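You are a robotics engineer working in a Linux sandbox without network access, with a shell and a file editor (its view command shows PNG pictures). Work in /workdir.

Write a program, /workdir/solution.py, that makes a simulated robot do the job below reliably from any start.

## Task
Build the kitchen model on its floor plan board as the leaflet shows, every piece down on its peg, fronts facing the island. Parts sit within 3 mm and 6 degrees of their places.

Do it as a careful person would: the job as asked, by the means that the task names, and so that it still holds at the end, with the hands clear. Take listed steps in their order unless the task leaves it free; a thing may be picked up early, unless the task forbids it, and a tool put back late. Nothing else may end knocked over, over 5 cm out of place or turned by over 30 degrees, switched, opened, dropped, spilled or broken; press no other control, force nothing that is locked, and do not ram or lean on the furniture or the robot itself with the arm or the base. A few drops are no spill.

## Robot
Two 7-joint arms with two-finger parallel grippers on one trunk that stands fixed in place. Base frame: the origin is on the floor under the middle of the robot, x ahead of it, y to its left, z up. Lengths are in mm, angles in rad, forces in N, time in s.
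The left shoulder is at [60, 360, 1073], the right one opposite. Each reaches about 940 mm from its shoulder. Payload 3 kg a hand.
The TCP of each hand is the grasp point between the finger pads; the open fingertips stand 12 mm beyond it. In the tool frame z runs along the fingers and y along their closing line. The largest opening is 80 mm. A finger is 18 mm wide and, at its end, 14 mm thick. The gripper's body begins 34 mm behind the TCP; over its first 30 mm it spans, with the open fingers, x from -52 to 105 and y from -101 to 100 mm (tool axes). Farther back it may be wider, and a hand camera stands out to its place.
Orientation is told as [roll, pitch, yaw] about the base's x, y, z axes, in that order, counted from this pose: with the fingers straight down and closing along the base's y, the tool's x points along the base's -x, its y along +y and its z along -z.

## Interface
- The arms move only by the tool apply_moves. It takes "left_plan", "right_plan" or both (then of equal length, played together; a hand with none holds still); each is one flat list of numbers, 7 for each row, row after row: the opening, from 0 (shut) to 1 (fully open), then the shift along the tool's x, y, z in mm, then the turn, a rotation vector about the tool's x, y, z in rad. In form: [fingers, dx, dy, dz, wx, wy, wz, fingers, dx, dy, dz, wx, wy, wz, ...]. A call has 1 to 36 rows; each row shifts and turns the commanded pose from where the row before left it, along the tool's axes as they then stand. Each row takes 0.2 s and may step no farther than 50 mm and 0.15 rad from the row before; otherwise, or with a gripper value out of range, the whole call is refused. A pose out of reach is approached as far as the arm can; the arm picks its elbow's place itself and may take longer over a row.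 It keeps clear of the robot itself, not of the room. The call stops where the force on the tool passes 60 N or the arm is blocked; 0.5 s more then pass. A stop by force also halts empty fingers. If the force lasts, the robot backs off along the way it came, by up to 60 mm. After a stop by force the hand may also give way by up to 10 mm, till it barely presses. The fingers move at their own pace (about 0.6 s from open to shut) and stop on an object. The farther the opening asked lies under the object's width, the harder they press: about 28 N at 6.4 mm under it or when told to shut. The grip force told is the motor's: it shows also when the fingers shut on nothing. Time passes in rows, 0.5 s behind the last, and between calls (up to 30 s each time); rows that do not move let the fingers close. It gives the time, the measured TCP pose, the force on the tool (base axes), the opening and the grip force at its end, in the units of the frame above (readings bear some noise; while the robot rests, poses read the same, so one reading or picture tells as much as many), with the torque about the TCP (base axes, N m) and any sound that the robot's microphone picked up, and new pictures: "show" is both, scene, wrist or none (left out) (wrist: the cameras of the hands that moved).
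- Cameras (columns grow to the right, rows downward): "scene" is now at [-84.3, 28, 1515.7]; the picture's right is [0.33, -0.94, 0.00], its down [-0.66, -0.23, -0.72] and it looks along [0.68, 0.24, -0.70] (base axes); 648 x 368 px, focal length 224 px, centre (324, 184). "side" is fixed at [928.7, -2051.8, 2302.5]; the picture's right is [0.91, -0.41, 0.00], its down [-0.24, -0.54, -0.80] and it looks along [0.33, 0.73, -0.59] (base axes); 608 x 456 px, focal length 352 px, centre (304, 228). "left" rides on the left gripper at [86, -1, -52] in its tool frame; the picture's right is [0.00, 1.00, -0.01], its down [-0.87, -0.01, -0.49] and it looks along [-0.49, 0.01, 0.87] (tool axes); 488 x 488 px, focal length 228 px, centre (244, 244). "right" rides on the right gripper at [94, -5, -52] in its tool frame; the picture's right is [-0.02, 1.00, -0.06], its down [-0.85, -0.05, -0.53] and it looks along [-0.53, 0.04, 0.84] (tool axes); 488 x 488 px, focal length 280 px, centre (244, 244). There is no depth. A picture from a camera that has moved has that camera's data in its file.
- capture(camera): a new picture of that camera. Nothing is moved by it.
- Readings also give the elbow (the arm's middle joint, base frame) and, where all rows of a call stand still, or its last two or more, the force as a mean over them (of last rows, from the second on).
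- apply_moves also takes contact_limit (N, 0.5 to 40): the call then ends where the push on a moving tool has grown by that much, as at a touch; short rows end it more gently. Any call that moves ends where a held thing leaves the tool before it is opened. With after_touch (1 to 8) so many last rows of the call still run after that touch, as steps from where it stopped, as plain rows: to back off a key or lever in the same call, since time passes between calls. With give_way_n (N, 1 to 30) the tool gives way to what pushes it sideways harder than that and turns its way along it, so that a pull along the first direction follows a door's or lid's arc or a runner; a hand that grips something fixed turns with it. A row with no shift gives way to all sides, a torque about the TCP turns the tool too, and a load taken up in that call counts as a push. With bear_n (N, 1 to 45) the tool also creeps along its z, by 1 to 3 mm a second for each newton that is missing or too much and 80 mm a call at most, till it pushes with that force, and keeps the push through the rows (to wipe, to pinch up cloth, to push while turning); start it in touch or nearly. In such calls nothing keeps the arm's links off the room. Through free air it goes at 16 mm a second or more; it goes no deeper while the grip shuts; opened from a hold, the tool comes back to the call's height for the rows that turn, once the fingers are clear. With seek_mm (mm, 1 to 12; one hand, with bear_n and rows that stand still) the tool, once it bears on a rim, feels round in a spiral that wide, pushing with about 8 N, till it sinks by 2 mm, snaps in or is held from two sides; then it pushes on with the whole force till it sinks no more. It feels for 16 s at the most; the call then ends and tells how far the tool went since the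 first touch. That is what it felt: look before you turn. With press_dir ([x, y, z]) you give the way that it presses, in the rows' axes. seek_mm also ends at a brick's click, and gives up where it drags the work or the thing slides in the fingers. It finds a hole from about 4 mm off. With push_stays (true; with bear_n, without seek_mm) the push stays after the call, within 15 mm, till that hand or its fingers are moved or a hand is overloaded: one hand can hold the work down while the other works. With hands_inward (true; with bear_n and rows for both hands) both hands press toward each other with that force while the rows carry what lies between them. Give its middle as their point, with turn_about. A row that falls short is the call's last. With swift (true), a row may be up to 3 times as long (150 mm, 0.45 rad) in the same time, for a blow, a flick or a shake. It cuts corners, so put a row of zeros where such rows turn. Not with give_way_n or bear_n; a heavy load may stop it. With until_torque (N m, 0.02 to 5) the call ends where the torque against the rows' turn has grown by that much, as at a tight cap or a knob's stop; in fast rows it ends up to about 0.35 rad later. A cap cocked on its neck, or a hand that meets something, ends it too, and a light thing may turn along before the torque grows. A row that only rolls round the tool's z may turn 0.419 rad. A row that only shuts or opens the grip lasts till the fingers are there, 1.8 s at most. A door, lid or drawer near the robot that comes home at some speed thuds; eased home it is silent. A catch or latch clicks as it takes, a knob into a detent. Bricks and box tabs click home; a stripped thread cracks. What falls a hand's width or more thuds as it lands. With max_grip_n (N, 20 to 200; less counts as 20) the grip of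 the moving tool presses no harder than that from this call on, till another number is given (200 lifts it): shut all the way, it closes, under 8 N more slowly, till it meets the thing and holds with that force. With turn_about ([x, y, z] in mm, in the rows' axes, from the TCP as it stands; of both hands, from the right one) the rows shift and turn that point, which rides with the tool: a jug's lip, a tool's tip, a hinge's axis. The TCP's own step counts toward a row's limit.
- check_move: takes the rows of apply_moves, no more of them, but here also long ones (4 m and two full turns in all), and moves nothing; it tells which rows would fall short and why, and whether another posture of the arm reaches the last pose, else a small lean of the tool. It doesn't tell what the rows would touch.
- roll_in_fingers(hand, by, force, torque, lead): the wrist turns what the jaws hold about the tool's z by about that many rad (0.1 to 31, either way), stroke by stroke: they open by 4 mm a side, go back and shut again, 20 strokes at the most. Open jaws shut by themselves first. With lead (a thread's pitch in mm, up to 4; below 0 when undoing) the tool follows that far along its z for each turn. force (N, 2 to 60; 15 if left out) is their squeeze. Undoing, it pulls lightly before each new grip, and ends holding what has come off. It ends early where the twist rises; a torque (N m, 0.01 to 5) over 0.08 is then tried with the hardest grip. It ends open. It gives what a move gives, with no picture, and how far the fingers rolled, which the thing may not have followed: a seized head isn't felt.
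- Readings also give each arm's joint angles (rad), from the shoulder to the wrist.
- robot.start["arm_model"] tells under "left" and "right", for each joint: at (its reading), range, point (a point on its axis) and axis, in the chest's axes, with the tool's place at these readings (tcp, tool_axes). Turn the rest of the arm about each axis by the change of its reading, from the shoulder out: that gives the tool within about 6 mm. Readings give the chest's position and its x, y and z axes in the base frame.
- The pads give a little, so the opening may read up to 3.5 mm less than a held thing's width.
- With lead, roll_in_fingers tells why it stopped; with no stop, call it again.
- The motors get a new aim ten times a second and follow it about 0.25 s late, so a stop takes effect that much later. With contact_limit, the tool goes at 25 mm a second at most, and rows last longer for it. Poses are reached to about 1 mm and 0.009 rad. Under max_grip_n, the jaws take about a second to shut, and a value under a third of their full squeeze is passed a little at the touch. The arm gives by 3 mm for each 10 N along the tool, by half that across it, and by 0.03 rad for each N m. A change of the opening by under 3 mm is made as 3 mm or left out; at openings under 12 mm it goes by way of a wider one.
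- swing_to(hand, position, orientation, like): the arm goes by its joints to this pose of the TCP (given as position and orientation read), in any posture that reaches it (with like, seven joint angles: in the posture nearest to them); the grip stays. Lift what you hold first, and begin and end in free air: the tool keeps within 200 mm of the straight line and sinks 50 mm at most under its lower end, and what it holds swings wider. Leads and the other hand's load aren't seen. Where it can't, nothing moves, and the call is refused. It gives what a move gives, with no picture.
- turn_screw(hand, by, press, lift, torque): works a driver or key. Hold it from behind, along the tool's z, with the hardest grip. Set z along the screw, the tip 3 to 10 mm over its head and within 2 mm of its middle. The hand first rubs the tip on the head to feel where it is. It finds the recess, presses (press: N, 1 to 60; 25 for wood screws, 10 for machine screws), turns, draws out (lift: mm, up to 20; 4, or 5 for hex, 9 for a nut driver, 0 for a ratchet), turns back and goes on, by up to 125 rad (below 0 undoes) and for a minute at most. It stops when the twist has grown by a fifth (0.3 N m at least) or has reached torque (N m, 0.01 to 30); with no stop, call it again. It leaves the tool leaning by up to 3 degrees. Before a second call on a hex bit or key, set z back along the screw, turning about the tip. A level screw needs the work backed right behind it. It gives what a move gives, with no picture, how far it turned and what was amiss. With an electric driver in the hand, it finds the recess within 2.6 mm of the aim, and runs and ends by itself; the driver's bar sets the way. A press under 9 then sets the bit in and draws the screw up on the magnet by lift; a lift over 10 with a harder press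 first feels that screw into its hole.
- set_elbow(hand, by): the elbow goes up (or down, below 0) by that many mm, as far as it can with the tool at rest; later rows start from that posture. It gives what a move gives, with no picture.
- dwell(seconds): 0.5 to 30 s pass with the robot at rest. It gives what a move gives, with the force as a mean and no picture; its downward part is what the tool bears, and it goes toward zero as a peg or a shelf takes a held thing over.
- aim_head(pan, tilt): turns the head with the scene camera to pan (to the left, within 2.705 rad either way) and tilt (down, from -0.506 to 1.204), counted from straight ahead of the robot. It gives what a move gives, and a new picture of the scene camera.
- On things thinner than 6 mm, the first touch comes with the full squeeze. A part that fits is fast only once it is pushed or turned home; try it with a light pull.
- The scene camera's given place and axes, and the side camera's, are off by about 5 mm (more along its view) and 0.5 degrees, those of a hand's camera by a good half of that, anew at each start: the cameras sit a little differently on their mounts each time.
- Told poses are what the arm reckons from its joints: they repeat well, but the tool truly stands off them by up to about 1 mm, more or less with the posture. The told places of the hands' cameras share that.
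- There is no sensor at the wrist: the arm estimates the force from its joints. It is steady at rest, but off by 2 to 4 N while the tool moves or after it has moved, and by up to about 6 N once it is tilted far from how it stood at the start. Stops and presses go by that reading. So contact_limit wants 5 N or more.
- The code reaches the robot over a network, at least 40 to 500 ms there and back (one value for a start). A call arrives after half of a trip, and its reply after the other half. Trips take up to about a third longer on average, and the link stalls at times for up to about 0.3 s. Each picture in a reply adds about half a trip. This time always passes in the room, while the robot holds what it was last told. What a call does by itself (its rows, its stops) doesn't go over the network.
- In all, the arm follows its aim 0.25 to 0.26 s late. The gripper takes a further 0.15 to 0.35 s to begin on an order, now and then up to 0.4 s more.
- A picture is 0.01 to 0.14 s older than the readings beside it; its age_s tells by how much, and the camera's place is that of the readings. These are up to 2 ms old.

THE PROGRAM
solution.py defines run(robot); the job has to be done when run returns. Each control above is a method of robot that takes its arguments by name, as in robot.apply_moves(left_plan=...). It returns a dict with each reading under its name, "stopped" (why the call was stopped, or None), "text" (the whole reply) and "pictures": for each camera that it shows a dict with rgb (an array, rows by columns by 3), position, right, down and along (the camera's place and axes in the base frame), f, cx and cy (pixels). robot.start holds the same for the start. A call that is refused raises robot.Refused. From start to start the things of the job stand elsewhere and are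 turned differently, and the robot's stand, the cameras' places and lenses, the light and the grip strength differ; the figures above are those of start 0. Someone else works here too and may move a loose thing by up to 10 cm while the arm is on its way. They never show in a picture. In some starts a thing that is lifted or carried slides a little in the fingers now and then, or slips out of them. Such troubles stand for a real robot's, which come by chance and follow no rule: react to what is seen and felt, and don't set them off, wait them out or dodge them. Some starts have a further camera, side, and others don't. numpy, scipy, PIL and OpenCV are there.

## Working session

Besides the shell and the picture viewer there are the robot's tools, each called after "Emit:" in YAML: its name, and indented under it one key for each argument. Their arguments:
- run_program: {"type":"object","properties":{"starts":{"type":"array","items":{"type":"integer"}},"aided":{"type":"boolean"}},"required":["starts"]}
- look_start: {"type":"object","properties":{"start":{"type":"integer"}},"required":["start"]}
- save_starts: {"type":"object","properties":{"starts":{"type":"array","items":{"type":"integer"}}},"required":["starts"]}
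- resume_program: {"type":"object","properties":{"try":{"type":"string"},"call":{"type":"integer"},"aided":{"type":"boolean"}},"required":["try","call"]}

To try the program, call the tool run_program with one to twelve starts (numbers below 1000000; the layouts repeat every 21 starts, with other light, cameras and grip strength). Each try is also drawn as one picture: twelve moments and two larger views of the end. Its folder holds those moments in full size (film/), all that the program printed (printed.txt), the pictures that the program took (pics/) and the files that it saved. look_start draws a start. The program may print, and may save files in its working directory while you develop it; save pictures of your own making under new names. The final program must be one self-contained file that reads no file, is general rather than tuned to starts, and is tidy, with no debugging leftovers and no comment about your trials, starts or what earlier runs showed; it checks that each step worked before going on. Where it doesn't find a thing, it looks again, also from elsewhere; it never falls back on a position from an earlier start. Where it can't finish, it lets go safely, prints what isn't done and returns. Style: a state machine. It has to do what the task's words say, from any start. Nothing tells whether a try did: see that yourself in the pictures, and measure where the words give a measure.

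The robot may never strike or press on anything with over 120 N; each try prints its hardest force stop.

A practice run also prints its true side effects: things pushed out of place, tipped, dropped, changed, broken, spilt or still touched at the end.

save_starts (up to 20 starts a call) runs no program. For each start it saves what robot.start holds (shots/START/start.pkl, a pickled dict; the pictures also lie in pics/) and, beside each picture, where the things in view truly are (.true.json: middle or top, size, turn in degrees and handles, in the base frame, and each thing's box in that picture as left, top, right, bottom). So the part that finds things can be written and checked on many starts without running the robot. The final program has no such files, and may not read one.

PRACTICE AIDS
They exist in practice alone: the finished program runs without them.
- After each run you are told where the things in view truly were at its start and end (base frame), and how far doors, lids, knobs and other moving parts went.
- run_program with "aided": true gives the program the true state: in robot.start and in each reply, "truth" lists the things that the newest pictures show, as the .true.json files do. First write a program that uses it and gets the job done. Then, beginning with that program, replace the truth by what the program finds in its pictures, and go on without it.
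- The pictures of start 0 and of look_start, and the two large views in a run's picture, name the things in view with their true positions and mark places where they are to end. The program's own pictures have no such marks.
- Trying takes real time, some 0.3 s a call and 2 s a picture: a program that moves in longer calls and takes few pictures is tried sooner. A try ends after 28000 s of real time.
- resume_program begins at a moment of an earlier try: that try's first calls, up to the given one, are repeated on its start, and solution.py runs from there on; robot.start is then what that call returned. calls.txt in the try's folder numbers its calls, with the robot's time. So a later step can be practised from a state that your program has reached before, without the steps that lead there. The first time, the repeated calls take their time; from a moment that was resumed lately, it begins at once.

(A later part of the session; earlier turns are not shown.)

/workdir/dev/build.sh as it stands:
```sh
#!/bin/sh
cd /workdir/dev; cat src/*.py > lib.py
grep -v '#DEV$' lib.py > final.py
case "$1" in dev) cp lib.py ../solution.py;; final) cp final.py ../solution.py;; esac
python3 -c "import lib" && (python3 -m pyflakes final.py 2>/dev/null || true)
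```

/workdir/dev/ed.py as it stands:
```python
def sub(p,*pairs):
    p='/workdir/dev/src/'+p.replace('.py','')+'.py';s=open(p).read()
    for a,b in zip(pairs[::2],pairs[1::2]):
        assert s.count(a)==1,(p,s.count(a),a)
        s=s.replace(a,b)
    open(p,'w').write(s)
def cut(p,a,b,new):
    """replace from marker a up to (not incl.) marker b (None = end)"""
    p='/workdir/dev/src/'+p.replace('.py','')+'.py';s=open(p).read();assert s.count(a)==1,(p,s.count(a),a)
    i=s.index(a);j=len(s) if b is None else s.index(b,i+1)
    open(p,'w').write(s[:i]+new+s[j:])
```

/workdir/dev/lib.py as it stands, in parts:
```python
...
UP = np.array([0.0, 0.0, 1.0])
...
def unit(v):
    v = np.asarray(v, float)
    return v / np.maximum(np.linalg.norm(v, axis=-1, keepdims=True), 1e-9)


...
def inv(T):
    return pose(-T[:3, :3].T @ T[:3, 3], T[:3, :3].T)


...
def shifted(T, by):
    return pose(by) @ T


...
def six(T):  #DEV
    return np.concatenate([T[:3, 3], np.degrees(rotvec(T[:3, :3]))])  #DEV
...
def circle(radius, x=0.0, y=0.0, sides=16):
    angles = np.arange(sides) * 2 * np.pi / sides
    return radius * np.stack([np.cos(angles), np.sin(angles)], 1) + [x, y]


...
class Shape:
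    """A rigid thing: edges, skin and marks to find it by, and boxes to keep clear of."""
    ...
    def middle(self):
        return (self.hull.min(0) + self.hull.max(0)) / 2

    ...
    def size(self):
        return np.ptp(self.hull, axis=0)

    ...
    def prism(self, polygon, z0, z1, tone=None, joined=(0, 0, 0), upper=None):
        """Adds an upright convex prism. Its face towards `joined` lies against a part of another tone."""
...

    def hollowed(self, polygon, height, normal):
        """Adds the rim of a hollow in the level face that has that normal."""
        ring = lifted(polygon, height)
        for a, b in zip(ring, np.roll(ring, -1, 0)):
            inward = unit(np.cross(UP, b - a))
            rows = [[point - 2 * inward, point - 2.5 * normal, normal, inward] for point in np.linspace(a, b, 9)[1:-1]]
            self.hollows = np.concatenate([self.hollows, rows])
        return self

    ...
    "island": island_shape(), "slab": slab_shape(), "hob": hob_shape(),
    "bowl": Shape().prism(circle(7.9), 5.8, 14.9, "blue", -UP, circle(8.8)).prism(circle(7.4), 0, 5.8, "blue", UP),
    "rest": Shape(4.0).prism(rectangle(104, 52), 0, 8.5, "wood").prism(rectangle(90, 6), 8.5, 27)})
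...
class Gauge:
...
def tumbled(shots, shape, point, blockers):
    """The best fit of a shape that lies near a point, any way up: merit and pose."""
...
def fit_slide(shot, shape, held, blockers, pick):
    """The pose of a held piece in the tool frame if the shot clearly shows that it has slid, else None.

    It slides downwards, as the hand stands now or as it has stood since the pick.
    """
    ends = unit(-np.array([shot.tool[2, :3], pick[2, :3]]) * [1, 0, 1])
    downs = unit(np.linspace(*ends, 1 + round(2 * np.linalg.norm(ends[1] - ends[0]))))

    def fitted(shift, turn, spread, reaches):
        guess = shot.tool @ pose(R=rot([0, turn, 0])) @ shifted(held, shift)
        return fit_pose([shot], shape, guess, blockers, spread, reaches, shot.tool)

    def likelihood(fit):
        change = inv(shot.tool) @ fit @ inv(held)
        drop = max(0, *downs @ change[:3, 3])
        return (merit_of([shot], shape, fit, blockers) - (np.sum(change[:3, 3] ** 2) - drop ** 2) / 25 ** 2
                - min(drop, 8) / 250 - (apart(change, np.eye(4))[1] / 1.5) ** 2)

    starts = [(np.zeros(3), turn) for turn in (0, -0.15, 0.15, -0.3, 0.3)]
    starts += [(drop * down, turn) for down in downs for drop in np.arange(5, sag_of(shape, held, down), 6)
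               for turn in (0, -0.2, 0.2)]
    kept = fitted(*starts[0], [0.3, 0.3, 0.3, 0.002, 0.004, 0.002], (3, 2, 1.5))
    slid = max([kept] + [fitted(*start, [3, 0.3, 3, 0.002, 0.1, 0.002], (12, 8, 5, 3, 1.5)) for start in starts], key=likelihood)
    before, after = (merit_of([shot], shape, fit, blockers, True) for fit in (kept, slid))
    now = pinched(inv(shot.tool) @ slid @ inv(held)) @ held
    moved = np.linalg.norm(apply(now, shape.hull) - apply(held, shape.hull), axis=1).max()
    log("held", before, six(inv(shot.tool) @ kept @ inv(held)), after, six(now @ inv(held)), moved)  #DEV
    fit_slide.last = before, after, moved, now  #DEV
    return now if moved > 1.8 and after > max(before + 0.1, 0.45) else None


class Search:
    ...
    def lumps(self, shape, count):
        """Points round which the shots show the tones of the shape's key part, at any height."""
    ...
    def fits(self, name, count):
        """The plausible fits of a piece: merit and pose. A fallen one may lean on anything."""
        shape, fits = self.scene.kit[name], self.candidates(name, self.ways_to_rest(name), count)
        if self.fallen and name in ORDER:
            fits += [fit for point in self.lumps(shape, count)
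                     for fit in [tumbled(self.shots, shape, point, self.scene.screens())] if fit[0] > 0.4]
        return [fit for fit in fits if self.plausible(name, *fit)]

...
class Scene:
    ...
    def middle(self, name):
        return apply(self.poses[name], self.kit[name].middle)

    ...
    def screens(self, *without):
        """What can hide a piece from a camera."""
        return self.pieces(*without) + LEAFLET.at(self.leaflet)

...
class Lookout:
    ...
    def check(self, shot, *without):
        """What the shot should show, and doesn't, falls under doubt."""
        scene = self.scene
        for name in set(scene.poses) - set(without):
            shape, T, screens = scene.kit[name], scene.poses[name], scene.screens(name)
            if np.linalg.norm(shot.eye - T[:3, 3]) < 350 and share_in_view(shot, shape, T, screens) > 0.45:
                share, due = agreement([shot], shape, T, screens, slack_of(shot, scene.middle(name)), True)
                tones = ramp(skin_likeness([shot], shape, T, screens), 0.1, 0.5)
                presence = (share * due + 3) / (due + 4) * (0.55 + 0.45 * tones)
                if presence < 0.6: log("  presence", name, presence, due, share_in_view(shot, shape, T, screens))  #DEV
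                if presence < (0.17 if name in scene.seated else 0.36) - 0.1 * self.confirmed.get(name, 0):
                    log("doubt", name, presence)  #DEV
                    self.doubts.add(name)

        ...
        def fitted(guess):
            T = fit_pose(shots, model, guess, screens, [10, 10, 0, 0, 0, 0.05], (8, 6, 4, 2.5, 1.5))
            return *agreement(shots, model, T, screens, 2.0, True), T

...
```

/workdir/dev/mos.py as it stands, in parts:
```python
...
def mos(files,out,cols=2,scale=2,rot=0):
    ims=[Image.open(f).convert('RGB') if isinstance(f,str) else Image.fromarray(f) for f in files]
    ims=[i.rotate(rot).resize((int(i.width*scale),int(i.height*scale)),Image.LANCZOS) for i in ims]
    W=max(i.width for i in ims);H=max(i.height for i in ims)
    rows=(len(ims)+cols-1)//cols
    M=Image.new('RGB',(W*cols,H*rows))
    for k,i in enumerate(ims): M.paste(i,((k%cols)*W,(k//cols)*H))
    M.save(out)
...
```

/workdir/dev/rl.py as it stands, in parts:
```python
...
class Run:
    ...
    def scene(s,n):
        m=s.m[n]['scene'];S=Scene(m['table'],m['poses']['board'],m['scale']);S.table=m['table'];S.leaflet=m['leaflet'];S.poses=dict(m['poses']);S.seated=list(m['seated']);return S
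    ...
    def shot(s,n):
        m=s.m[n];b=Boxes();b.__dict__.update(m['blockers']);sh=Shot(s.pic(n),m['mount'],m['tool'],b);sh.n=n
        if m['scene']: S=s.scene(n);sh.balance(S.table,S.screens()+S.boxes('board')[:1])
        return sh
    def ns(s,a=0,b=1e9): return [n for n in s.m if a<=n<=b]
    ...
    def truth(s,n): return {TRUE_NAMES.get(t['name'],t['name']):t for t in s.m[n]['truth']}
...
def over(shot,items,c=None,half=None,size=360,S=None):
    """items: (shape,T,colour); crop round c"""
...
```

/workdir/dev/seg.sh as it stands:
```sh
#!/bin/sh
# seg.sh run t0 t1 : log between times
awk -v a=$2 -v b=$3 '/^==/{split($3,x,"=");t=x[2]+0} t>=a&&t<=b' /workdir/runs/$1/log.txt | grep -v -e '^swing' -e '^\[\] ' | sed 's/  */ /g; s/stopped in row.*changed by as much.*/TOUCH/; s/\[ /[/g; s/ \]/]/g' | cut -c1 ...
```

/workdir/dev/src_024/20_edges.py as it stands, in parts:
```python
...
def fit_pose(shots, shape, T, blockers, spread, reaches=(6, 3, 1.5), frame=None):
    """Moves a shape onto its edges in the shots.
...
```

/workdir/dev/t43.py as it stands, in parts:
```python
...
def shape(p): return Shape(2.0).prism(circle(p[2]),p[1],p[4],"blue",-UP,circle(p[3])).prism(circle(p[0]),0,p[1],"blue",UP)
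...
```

```bash
cd /workdir/dev && cat > t44.py <<'EOF'
from rl import *
def held_cases(name,pat='02[04]_*'):
    out=[]
    for d in sorted(glob.glob('/workdir/runs/'+pat)):
        R=Run(d.split('/')[-1]);prev=None
        for n in R.ns(150):
            m=R.m[n];P=m['scene']['poses'].get(name)
            ok=P is not None and np.linalg.norm(m['tool'][:3,3]-P[:3,3])<22 and P[2,3]>m['scene']['table'][2,3]+75
            if ok and not prev and name in R.truth(n): out.append((R,n))
            prev=ok
    return out
if __name__=='__main__':
    C=held_cases('bowl');ims=[]
    for R,n in C[-8:]:
        S=R.scene(n);sh=R.shot(n);im=over(sh,[(S.kit['bowl'],S.poses['bowl'],(255,255,0))],S.middle('bowl'),17,300);ims.append((255*(im/255.)**0.6).astype(np.uint8))
    for R,n in C[-4:]:
        k=R.ns(0,n-1)[-1];S=R.scene(k);sh=R.shot(k);T=fit_pose([sh],S.kit['bowl'],S.poses['bowl'],S.screens('bowl'),[2,2,0,0,0,0],(8,5,3,1.5))
        ims.append(over(sh,[(S.kit['bowl'],T,(255,255,0))],S.middle('bowl'),17,300))
    mos(ims,'/tmp/o.png',4,1)
EOF
python3 t44.py; grep -n -A48 "^class Match" src/20_edges.py | cut -d- -f2- | cut -c1-170
```

```text
168:class Match:
    """The edges of a shape that were found in one shot."""

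    def __init__(self, shot, shape, T, blockers, reach):
        points, tones, pixels, normals = outline_in(shot, shape, T, blockers)
        offsets, found = np.zeros(len(points)), np.zeros(len(points), bool)
        for tone in set(tones):
            pick = tones == tone
            offsets[pick], found[pick] = find_edges(shot, tone, pixels[pick], normals[pick], reach)
        self.shot, self.expected = shot, len(points)
        self.points, self.normals, self.offsets = points[found], normals[found], offsets[found]
        self.targets = np.sum(pixels * normals, 1)[found] + self.offsets
        self.unseen = tones[~found], (pixels + 3 * normals)[~found]

    def due(self, lenient):
        """How many edges ought to show. Leniently, none is due before a background of its own tone."""
        tones, beyond = self.unseen
        return self.expected - sum(np.sum(self.shot.likeness(tone, beyond[tones == tone]) > 0.5)
                                   for tone in ("dark", "stone") if lenient and tone in tones)

    def errors(self, T, camera=None):
        return np.sum(self.shot.project(apply(T, self.points), camera) * self.normals, 1) - self.targets


def robust_solve(errors, x, spread, width, rounds=3):
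    """Gauss-Newton with a redescending loss of that width (px) and a prior of that spread around zero."""
    free = np.flatnonzero(spread)
    x = np.array(x, float)
    now = errors(x)
    slopes = np.array([(errors(x + 1e-3 * spread[i] * np.eye(len(x))[i]) - now) / 1e-3 for i in free]).T
    for _ in range(rounds):
        weights = 2.0 / (1 + (now / width) ** 2) ** 2
        normal = slopes.T @ (slopes * weights[:, None]) + np.eye(len(free))
        step = -np.linalg.solve(normal, slopes.T @ (weights * now) + x[free] / spread[free])
        x[free] += step * spread[free]
        now = now + slopes @ step
    return x


def agreement(shots, shape, T, blockers=Boxes(), slack=1.2, lenient=False):
    """The share of a shape's visible edges that the shots show at that pose, and how many are visible."""
    matches = [Match(shot, shape, T, blockers, slack) for shot in shots]
    expected = sum(m.due(lenient) for m in matches)
    return sum(np.sum(np.abs(m.offsets) < slack) for m in matches) / max(expected, 1), expected


def skin_likeness(shots, shape, T, blockers):
    """How far the shape's visible faces have their tones at that pose, from 0 to 1."""
    values = [[0.5]]
```

View /tmp/o.png

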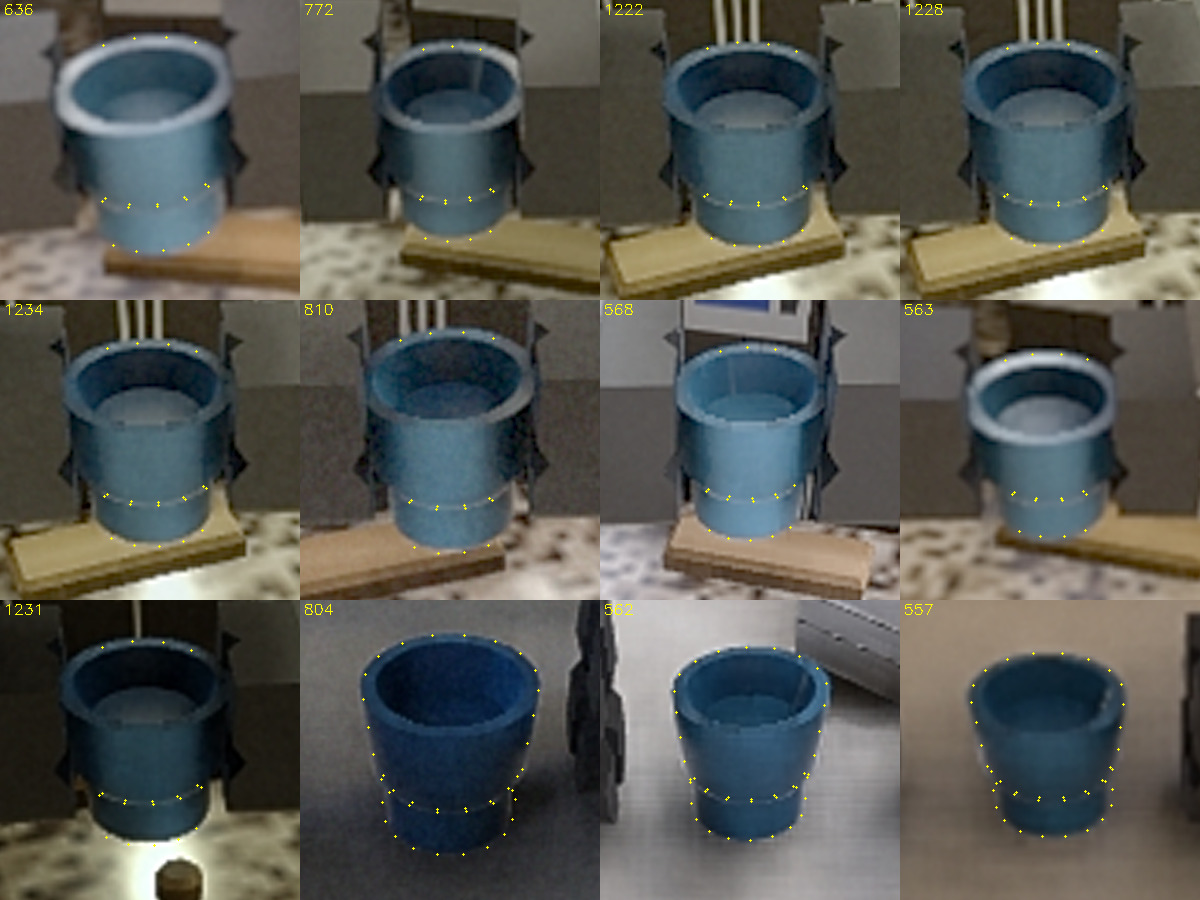

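```bash
cd /workdir/dev && sed -n 1,167p src/20_edges.py | awk '/def channel/,/def sees/' | head -60; sed -n '/^def find_edges/,/^def outline_in/p' src/20_edges.py; grep -n -A8 "^EDGE\|^TONE" src/20_edges.py | head -24
```

```text
    def channel(self, name, pixels):
        """The colour, brightness, woodiness or redness at these pixels."""
        if name == "colour":
            return np.float32(sample(self.rgb, pixels))
        step = np.float32(0.01 if name == "grey" else 0.0002)
        if name not in self._channels:
            r, g, b = cv2.split(cv2.GaussianBlur(self.rgb / np.float32(self.white), (0, 0), 0.6))
            image = self.rgb.mean(2) if name == "grey" else (r - b) / (r + b + 0.2) if name == "wood" else r - g
            self._channels[name] = np.int16(image / step)
        return step * sample(self._channels[name], pixels)

    def balance(self, table, blockers):
        """Takes the table's colour in this picture for white."""
        x, y = np.array(TABLE_SIZE) / 2
        pixels = np.mgrid[4:self.rgb.shape[1]:8, 4:self.rgb.shape[0]:8].reshape(2, -1).T
        points = self.on_plane(pixels, table[2, 3])
        seen = np.all(np.abs(apply(inv(table), points)[:, :2]) < [x, y], 1) & self.sees(points, blockers)
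        if seen.sum() > 100:
            self.white = np.percentile(self.rgb[pixels[seen, 1], pixels[seen, 0]], 62, axis=0)
            self._channels, self._likeness = {}, {}
        return self

    def likeness(self, tone, pixels):
        """How much these pixels look like a surface of that tone, from 0 to 1."""
        if tone not in self._likeness:
            r, g, b = cv2.split(cv2.GaussianBlur(np.float32(self.rgb / self.white), (0, 0), 0.7))
            grey, red = (r + g + b) / 3, ramp((r - g) / (r + g + 0.2), 0.2, 0.3)
            if tone == "stone":
                image = speckle(grey)
            elif tone == "near stone":
                image = np.maximum(speckle(grey), cv2.resize(speckle(cv2.pyrDown(grey)), grey.shape[::-1]))
            elif tone == "wood":
                image = ramp((r - b) / (r + b + 0.2), 0.08, 0.16) * ramp(r, 0.3, 0.45) * (1 - red)
            elif tone == "red":
                image = red
            elif tone == "blue":
                image = ramp((b - r) / (r + b + 0.2), 0.1, 0.22)
            else:
                image = ramp(grey, 0.65, 0.42) if tone == "dark" else ramp(grey, 0.35, 0.55)
            self._likeness[tone] = np.uint8(255 * image + 0.5)
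        return sample(self._likeness[tone], pixels) / np.float32(255)

    def free_of(self, boxes):
        """A mask of the pixels that show neither the hand nor one of the boxes."""
        mask = np.pad(np.ones(np.array(self.rgb.shape[:2]) - 6, np.uint8), 3)
        corners = (self.blockers + boxes).corners()
        ahead = apply(inv(self.camera), corners)[..., 2].max(1) > 5
        for outline in np.clip(self.project(corners[ahead]), -2e4, 2e4):
            cv2.fillConvexPoly(mask, cv2.convexHull(np.int32(np.round(outline))), 0)
        return mask


def sample(image, pixels):
    """Bilinear values of an image at an array of pixels."""
    flat = np.clip(pixels, -9, 9999).reshape(-1, 2).astype(np.float32)
    padded = np.concatenate([flat, np.zeros((512 - len(flat) % 512, 2), np.float32)]).reshape(-1, 512, 2)
    values = cv2.remap(image, padded, None, cv2.INTER_LINEAR, borderMode=cv2.BORDER_REPLICATE)
    return values.reshape((-1,) + image.shape[2:])[:len(flat)].reshape(pixels.shape[:-1] + image.shape[2:])


def find_edges(shot, tone, pixels, normals, reach):
    """Offsets along the normals of the best edges within reach, and which were found at all."""
    offsets = np.arange(-np.ceil(reach * 2) - 1, np.ceil(reach * 2) + 2) / 2
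    response = edge_response(shot, tone, pixels, normals, offsets)
    before, here, after = response[:, :-2], response[:, 1:-1], response[:, 2:]
    peaks = (here >= before) & (here > after) & (here > 1)
    merit = peaks * np.sqrt(np.abs(here)) * np.exp(-0.5 * (offsets[1:-1] / reach) ** 2)
    best = np.arange(len(pixels)), merit.argmax(1)
    bend = np.minimum(before[best] - 2 * here[best] + after[best], -1e-6)
    return offsets[1:-1][best[1]] + np.clip(0.25 * (before[best] - after[best]) / bend, -0.25, 0.25), peaks[best]


def outline_in(shot, shape, T, blockers):
```

```bash
cd /workdir/dev && python3 - <<'EOF'
from ed import *
sub('15_model',
'''Shape().prism(circle(7.9), 5.8, 14.9, "blue", -UP, circle(8.8)).prism(circle(7.4), 0, 5.8, "blue", UP),''',
'''Shape(2.0).prism(circle(7, sides=28), 0, 14.9, "blue", upper=circle(8.8, sides=28))
                      .hollowed(circle(7.2, sides=8), 14.9, UP, 1.0),''')
sub('10_shapes','def hollowed(self, polygon, height, normal):','def hollowed(self, polygon, height, normal, margin=2.0):',
'[[point - 2 * inward, point - 2.5 * normal, normal, inward] for point in np.linspace(a, b, 9)[1:-1]]',
'[[at - margin * inward, at - 2.5 * normal, normal, inward] for at in np.linspace(a, b, 9)[1:-1]]')
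sub('35_hunt',
"""    downs = unit(np.linspace(*ends, 1 + round(2 * np.linalg.norm(ends[1] - ends[0]))))
""","""    downs = unit(np.linspace(*ends, 1 + round(2 * np.linalg.norm(ends[1] - ends[0]))))
    aside = np.interp(shape.size.max(), (20, 35), (0.8, 3))
""",
"- drop ** 2) / 25 ** 2","- drop ** 2) / (8 * aside) ** 2",
"""    slid = max([kept] + [fitted(*start, [3, 0.3, 3, 0.002, 0.1, 0.002], (12, 8, 5, 3, 1.5)) for start in starts], key=likelihood)""",
"""    slid = max([kept] + [fitted(*start, [aside, 0.3, 3, 0.002, aside / 30, 0.002], (12, 8, 5, 3, 1.5)) for start in starts],
               key=likelihood)""",
"""            fits += [fit for point in self.lumps(shape, count)
                     for fit in [tumbled(self.shots, shape, point, self.scene.screens())] if fit[0] > 0.4]""",
"""            leaning = [tumbled(self.shots, shape, point, self.scene.screens()) for point in self.lumps(shape, count)]
            fits += [(0.82 * merit, T) for merit, T in leaning if merit > 0.4]""")
sub('62_lookout',
"""                presence = (share * due + 3) / (due + 4) * (0.55 + 0.45 * tones)""",
"""                weight = 0.85 if shape.key[1] in ("blue", "red") else 0.45
                presence = (share * due + 3) / (due + 4) * (1 - weight + weight * tones)""")
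EOF
sh build.sh; cat > t45.py <<'EOF'
from t44 import *
import lib
lib.LOG[0]=open('/dev/null','w')
for R,n in held_cases('bowl'):
    S=R.scene(n);sh=R.shot(n);held=inv(sh.tool)@S.poses['bowl'];t=R.truth(n)['bowl']
    print(R.d[-10:],n,(inv(sh.tool)[:3,:3]@(t['centre']-S.middle('bowl')))[[0,2]].round(1),t['tilt'],end=' | ')
    for dz in (0,3,6):
        h=shifted(held,[0,0,-dz]);r=fit_slide(sh,S.kit['bowl'],h,S.screens('bowl'),sh.tool)
        print(np.round(fit_slide.last[:2],2),None if r is None else six(r@inv(held))[[0,2,4]].round(1),end=' ')
    print()
EOF
python3 t45.py | sed 's/  */ /g'; grep -n "review drawers\|review narrow\|front missing\|certain? drawers\|certain? narrow\|^found" ../runs/024_start76/log.txt | sed 's/  */ /g' | awk -F: '$1>1100' | cut -c1-150 | sed -n 10,44p
```

```text
20_start42 631 [-2.4 -0. ] 0 | [0.51 0.59] None [0.04 0.56] [ 0.3 -0.3 6.8] [0.12 0.47] [ 1.1 -0.6 0.2] 
20_start42 637 [-2.2 -0.2] 0 | [0.48 0.6 ] [ 0.5 -1. 6.9] [0.04 0.59] [ 0.3 -0.9 6.8] [0.13 0.58] [ 0.1 -0.8 6.7] 
20_start44 576 [0.1 0.1] 0 | [0.47 0.56] None [0.03 0.54] [ 0.5 -0.3 6.8] [0.01 0.6 ] [ 1.2 0.1 -8.4] 
20_start45 572 [0.8 0.1] 0 | [0.5 0.71] None [0.14 0.71] [-0.5 1.4 -0.3] [0.2 0.71] [-0.4 1.3 -0.1] 
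20_start46 694 [-0.1 -0.5] 0 | [0.68 0.73] None [0.19 0.69] [ 0.4 -0.7 10.9] [0.07 0.73] [ 0.8 -0.3 -0.3] 
20_start47 1541 [ 0.1 -0.6] 0 | [0.53 0.64] [-0.6 1.5 -7.1] [0.04 0.64] [0.5 0. 1. ] [0.38 0.56] [ 1.4 -0.7 -0.4] 
24_start72 1179 [-1.1 0.2] 0 | [0.62 0.71] None [0.12 0.71] [ 1. -0.8 -0.3] [0.24 0.71] [ 1. -0.8 -0.2] 
24_start73 590 [-0.9 0.2] 0 | [0.2 0.47] [-0.4 -0.9 8.7] [0.05 0.47] [-0.6 -0.7 8.7] [0.11 0.44] None 
24_start74 744 [-0.2 0. ] 0 | [0.63 0.63] None [0.11 0.7 ] [ 1. 0.4 -8.1] [0.21 0.68] [-1.1 1.2 0.5] 
24_start74 972 [-0.4 0. ] 2 | [0.73 0.73] None [0. 0.75] [ 0.4 -0.5 -0.2] [0.17 0.75] [ 0.4 -0.4 -0.2] 
24_start75 636 [-0.7 0.3] 0 | [0.53 0.73] [-1. 1.7 -0.3] [0.16 0.68] [ 1.3 0.6 -8.4] [0.27 0.73] [-0.9 1.7 -0.2] 
24_start76 772 [-1. 0.5] 1 | [0.68 0.69] None [0.08 0.69] [ 0.2 -0.4 -0.1] [0.19 0.69] [ 0.1 -0.4 -0.2] 
24_start77 1222 [-0.7 -0.3] 0 | [0.76 0.76] None [0.03 0.72] [-0.4 0. 8.4] [0.14 0.63] [ 0. -0.5 10.6] 
24_start77 1228 [-0.7 -0.4] 0 | [0.76 0.76] None [0.03 0.72] [-0.5 -0.2 8.5] [0.15 0.76] [ 0.3 -0.3 0.1] 
24_start77 1234 [-0.6 -0.3] 0 | [0.75 0.75] None [0.02 0.72] [-0.5 -0.4 8.4] [0.18 0.76] [ 0.3 -0.5 0. ] 
24_start78 810 [-2.2 -0.5] 1 | [0.7 0.7] None [0.06 0.69] [ 0.2 -0.4 -0.1] [0.26 0.58] [-0.1 -1. 10.8] 
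24_start79 568 [ 0. -0.4] 0 | [0.67 0.72] None [0.24 0.72] [ 0.8 -0.6 -0.3] [0.08 0.72] [ 0.8 -0.6 -0.4] 
24_start80 563 [-0.2 0.4] 0 | [0.44 0.66] None [0.18 0.65] [-0.1 1.4 0. ] [0.24 0.65] [-0.1 1.4 0.2] 
1344: review drawers 0.897 [ 0.77 0.36 0. 0. -0. -0.02] [-0.11 -0.04 0. 0. 0. 0.01]
1376:found [] unsure [] missing ['bowl']
1421:found ['bowl'] unsure ['bowl'] missing []
1443:found ['bowl'] unsure ['bowl'] missing []
1461:found ['bowl'] unsure [] missing []
1477: review drawers 0.845 [-0.76 -0.59 0. -0. 0. 0.87] [-0.87 -0.63 0. 0. 0. 0.88]
1507:found [] unsure [] missing []
1526: review drawers 0.952 [ 0.6 0.49 0. 0. -0. -1.29] [-0.27 -0.13 0. 0. 0. -0.41]
1560:found ['bowl'] unsure [] missing []
1578: review drawers 0.959 [-0.18 -0.61 2.32 0.85 0.69 0.64] [-0.46 -0.73 2.32 0.85 0.69 0.23]
1612:found ['bowl'] unsure [] missing []
1627: review drawers 0.892 [ 4.54 0.49 -2.51 -0.72 -6.6 -2.75] [ 4.05 -0.18 -0.24 0.13 -5.89 -2.56]
1657:found [] unsure [] missing []
1673: review narrow cabinet 0.533 [ 0.24 -0.71 0. 0. 0. -1.7 ] [-0.61 -0.8 0. -0. 0. -2.45]
1674:front missing narrow cabinet [0.07 1. ]
1676: review drawers 0.934 [-0.32 -0.22 0.03 0.09 0. 0.89] False
1709: certain? narrow cabinet [607.65 64.24 773.92 45.21 -74.43 50.29] 0.389 0.0 0.0
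1710:found ['narrow cabinet'] unsure ['narrow cabinet'] missing []
1726:found [] unsure [] missing ['narrow cabinet']
1767:found [] unsure [] missing ['narrow cabinet']
1809: certain? narrow cabinet [591.99 47.42 757.8 40.22 -9.37 -26.07] 0.425 0.0 0.0
1810:found ['narrow cabinet'] unsure ['narrow cabinet'] missing []
1832: review narrow cabinet 0.71 [ 1.8 0.61 -0.52 0. -0.33 -0.38] False
1834: review drawers 0.755 [ 0.79 -0. -0.08 0.08 0. 0.73] False
1862:found [] unsure [] missing []
1879: review narrow cabinet 0.759 [-0.55 -0.46 0.4 0. -0.04 -0.05] False
1881: review drawers 0.758 [ 0.35 0.33 -0.04 -0.13 -0.01 -1.25] False
1909:found [] unsure [] missing []
1926: review narrow cabinet 0.741 [ 0.78 -0.26 0.24 -0. 0.27 0.31] False
1928: review drawers 0.857 [-0.88 0.1 0.09 -0.09 -0. -0.84] False
1956:found [] unsure [] missing []
1973: review narrow cabinet 0.764 [-1.12 0.15 -0.14 0.01 -0.65 -0.75] False
1975: review drawers 0.935 [ 0.3 0.32 -0.03 -0.19 -0.01 -1.8 ] False
2003:found [] unsure [] missing []
2020: review narrow cabinet 0.709 [ 1.08 -0.05 0.06 -0.01 0.66 0.76] False
```

```bash
cd /workdir/dev && grep -n "passed its limit" ../runs/024_start77/log.txt | cut -c1-200; sh seg.sh 024_start77 795 796 150 | grep -v "^ pic" | head -36; sh seg.sh 024_start77 560 1130 150 | grep "^stroke\|^tipping\|^closed" | grep -v "stroke [0-9]"
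```

```text
== CHOOSE t=795.2
route wall inf inf
route wall inf inf
move wall left tool [821.04 482.42 815.48] [0.13 -0.22 -0.97] 16.614 23.614 salvage 1.432 [656.67 366.84 730.34 -0. -0. 180.] 0.0
 rehearsal fails legs 1
infeasible [622.41 366.84 777.71 142.8 -0. 109.58]
route wall inf inf
route wall inf inf
move wall left tool [821.04 482.42 827.48] [0.13 -0.22 -0.97] 16.614 23.614 salvage 3.41 [732.24 378.59 730.34 -0. -0. 180.] 0.0
 rehearsal fails legs 1
infeasible [685.98 378.59 777.71 142.8 -0. 109.58]
route wall inf inf
route wall inf inf
move wall left tool [798.54 506.51 815.48] [0.13 -0.22 -0.97] 31.151 38.151 salvage 3.948 [768.44 438.21 730.34 0. 0. -150.] 0.0
 rehearsal fails legs 1
infeasible [735.13 427.38 809.86 -125.61 -33.66 -96.39]
route wall inf inf
route wall inf inf
move wall left tool [821.04 482.42 815.48] [0.13 -0.22 -0.97] 16.614 23.614 salvage 5.768 [901.62 476.37 730.34 -0. -0. 180.] 0.0
 rehearsal fails legs 1
infeasible [867.36 476.37 777.71 142.8 -0. 109.58]
route wall inf inf
route wall inf inf
move wall left tool [798.54 506.51 827.48] [0.13 -0.22 -0.97] 31.151 38.151 salvage 6.254 [830.32 480.58 730.34 0. 0. -150.] 0.0
 rehearsal fails legs 1
infeasible [786.63 463.75 809.86 -125.61 -33.66 -96.39]
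route wall inf inf
route wall inf inf
move wall left tool [798.54 506.51 827.48] [0.13 -0.22 -0.97] 31.151 38.151 salvage 8.254 [764.8 437.24 730.34 -0. -0. 180.] 0.0
 rehearsal fails legs 1
infeasible [718.54 444.51 809.86 142.8 -0. 109.58]
route wall inf inf
route wall inf inf
move wall left tool [827.71 471. 827.48] [0.13 -0.22 -0.97] 16.614 23.614 salvage 8.469 [901.02 474.9 734.78 -6.54 -1.75 -149.88] 5.0
== REACH t=795.2
 presence rest 0.556 50 0.61
closed 54.3 53.996 [2.7 -0.6 -0.4]
tipping 3.98 ('slide', np.float64(2.9), np.float64(0.6), np.float64(0.5)) ()
stroke touch True [0.96 0.11 0.31] [1.9 -0.3 -1.7]
stroke wiped [0.86 -0.79 -0.31 0. 0. 0.11] [-1.6 -1.8 7.3] want [819.42 555.16 745.92] -92.473
tipping 3.784 ('slide', np.float64(2.9), np.float64(0.4), np.float64(0.5)) ()
stroke touch True [-0.45 -0.26 0.21] [0.6 0.8 -1.]
stroke wiped [1.71 -7.03 2.99 -0.11 -0. 2.05] [0.4 -3. 1.2] want [759.47 557.75 745.92] -92.473
tipping 2.849 ('scoop', 1, 43, 616) ()
stroke push 6.281 [0.3 -0.5 -0.5]
stroke touch True [0.4 -0.26 0.07] [-1. 1.3 -0.1]
closed 16.2 16.614 [2. -0.3 -0.9]
closed 16.5 16.614 [1.6 0.1 0.6]
tipping 4.377 ('slide', np.float64(2.9), np.float64(0.3), np.float64(1.2)) ()
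stroke touch True [-0.6 0.14 0.34] [-0.5 0.3 -0.3]
stroke wiped [0.46 -2.2 -0.2 0.04 -0.06 -0.21] [2.3 1.2 14.9] want [819.42 555.16 745.92] -92.473
tipping 4.198 ('slide', np.float64(3.3), np.float64(0.2), np.float64(0.7)) ()
stroke touch True [0.41 -0.42 0.21] [2.3 0.2 -0.3]
stroke wiped [-0.06 -1.97 3.49 0.69 -0.4 -0.23] [2.3 1.2 6.2] want [788.37 531.48 745.92] -92.473
tipping 4.276 ('slide', np.float64(2.9), np.float64(0.2), np.float64(1.2)) ()
stroke touch True [0.52 -0.15 6.84] [0. 0.4 1.]
stroke wiped [3.49 -4.53 3.74 1.41 0.11 -0.23] [4.8 -2.7 10.7] want [789.45 556.46 745.92] -92.473
tipping 2.888 ('scoop', 1, 45, 635) ()
stroke push 7.563 [-1.6 -0.1 -0.6]
stroke touch True [0.17 0.21 -0.13] [0.6 3.1 0.8]
closed 16.2 16.614 [1.8 -2.6 1.5]
```

```bash
cd /workdir/dev && wc -l src/*.py
```

```text
   196 src/00_head.py
    46 src/01_dev.py
   178 src/10_shapes.py
   143 src/15_model.py
   311 src/20_edges.py
   127 src/30_find.py
   305 src/35_hunt.py
   384 src/40_arm.py
   225 src/50_grips.py
   104 src/60_scene.py
   210 src/62_lookout.py
   465 src/65_plan.py
   439 src/70_job.py
  3133 total
```

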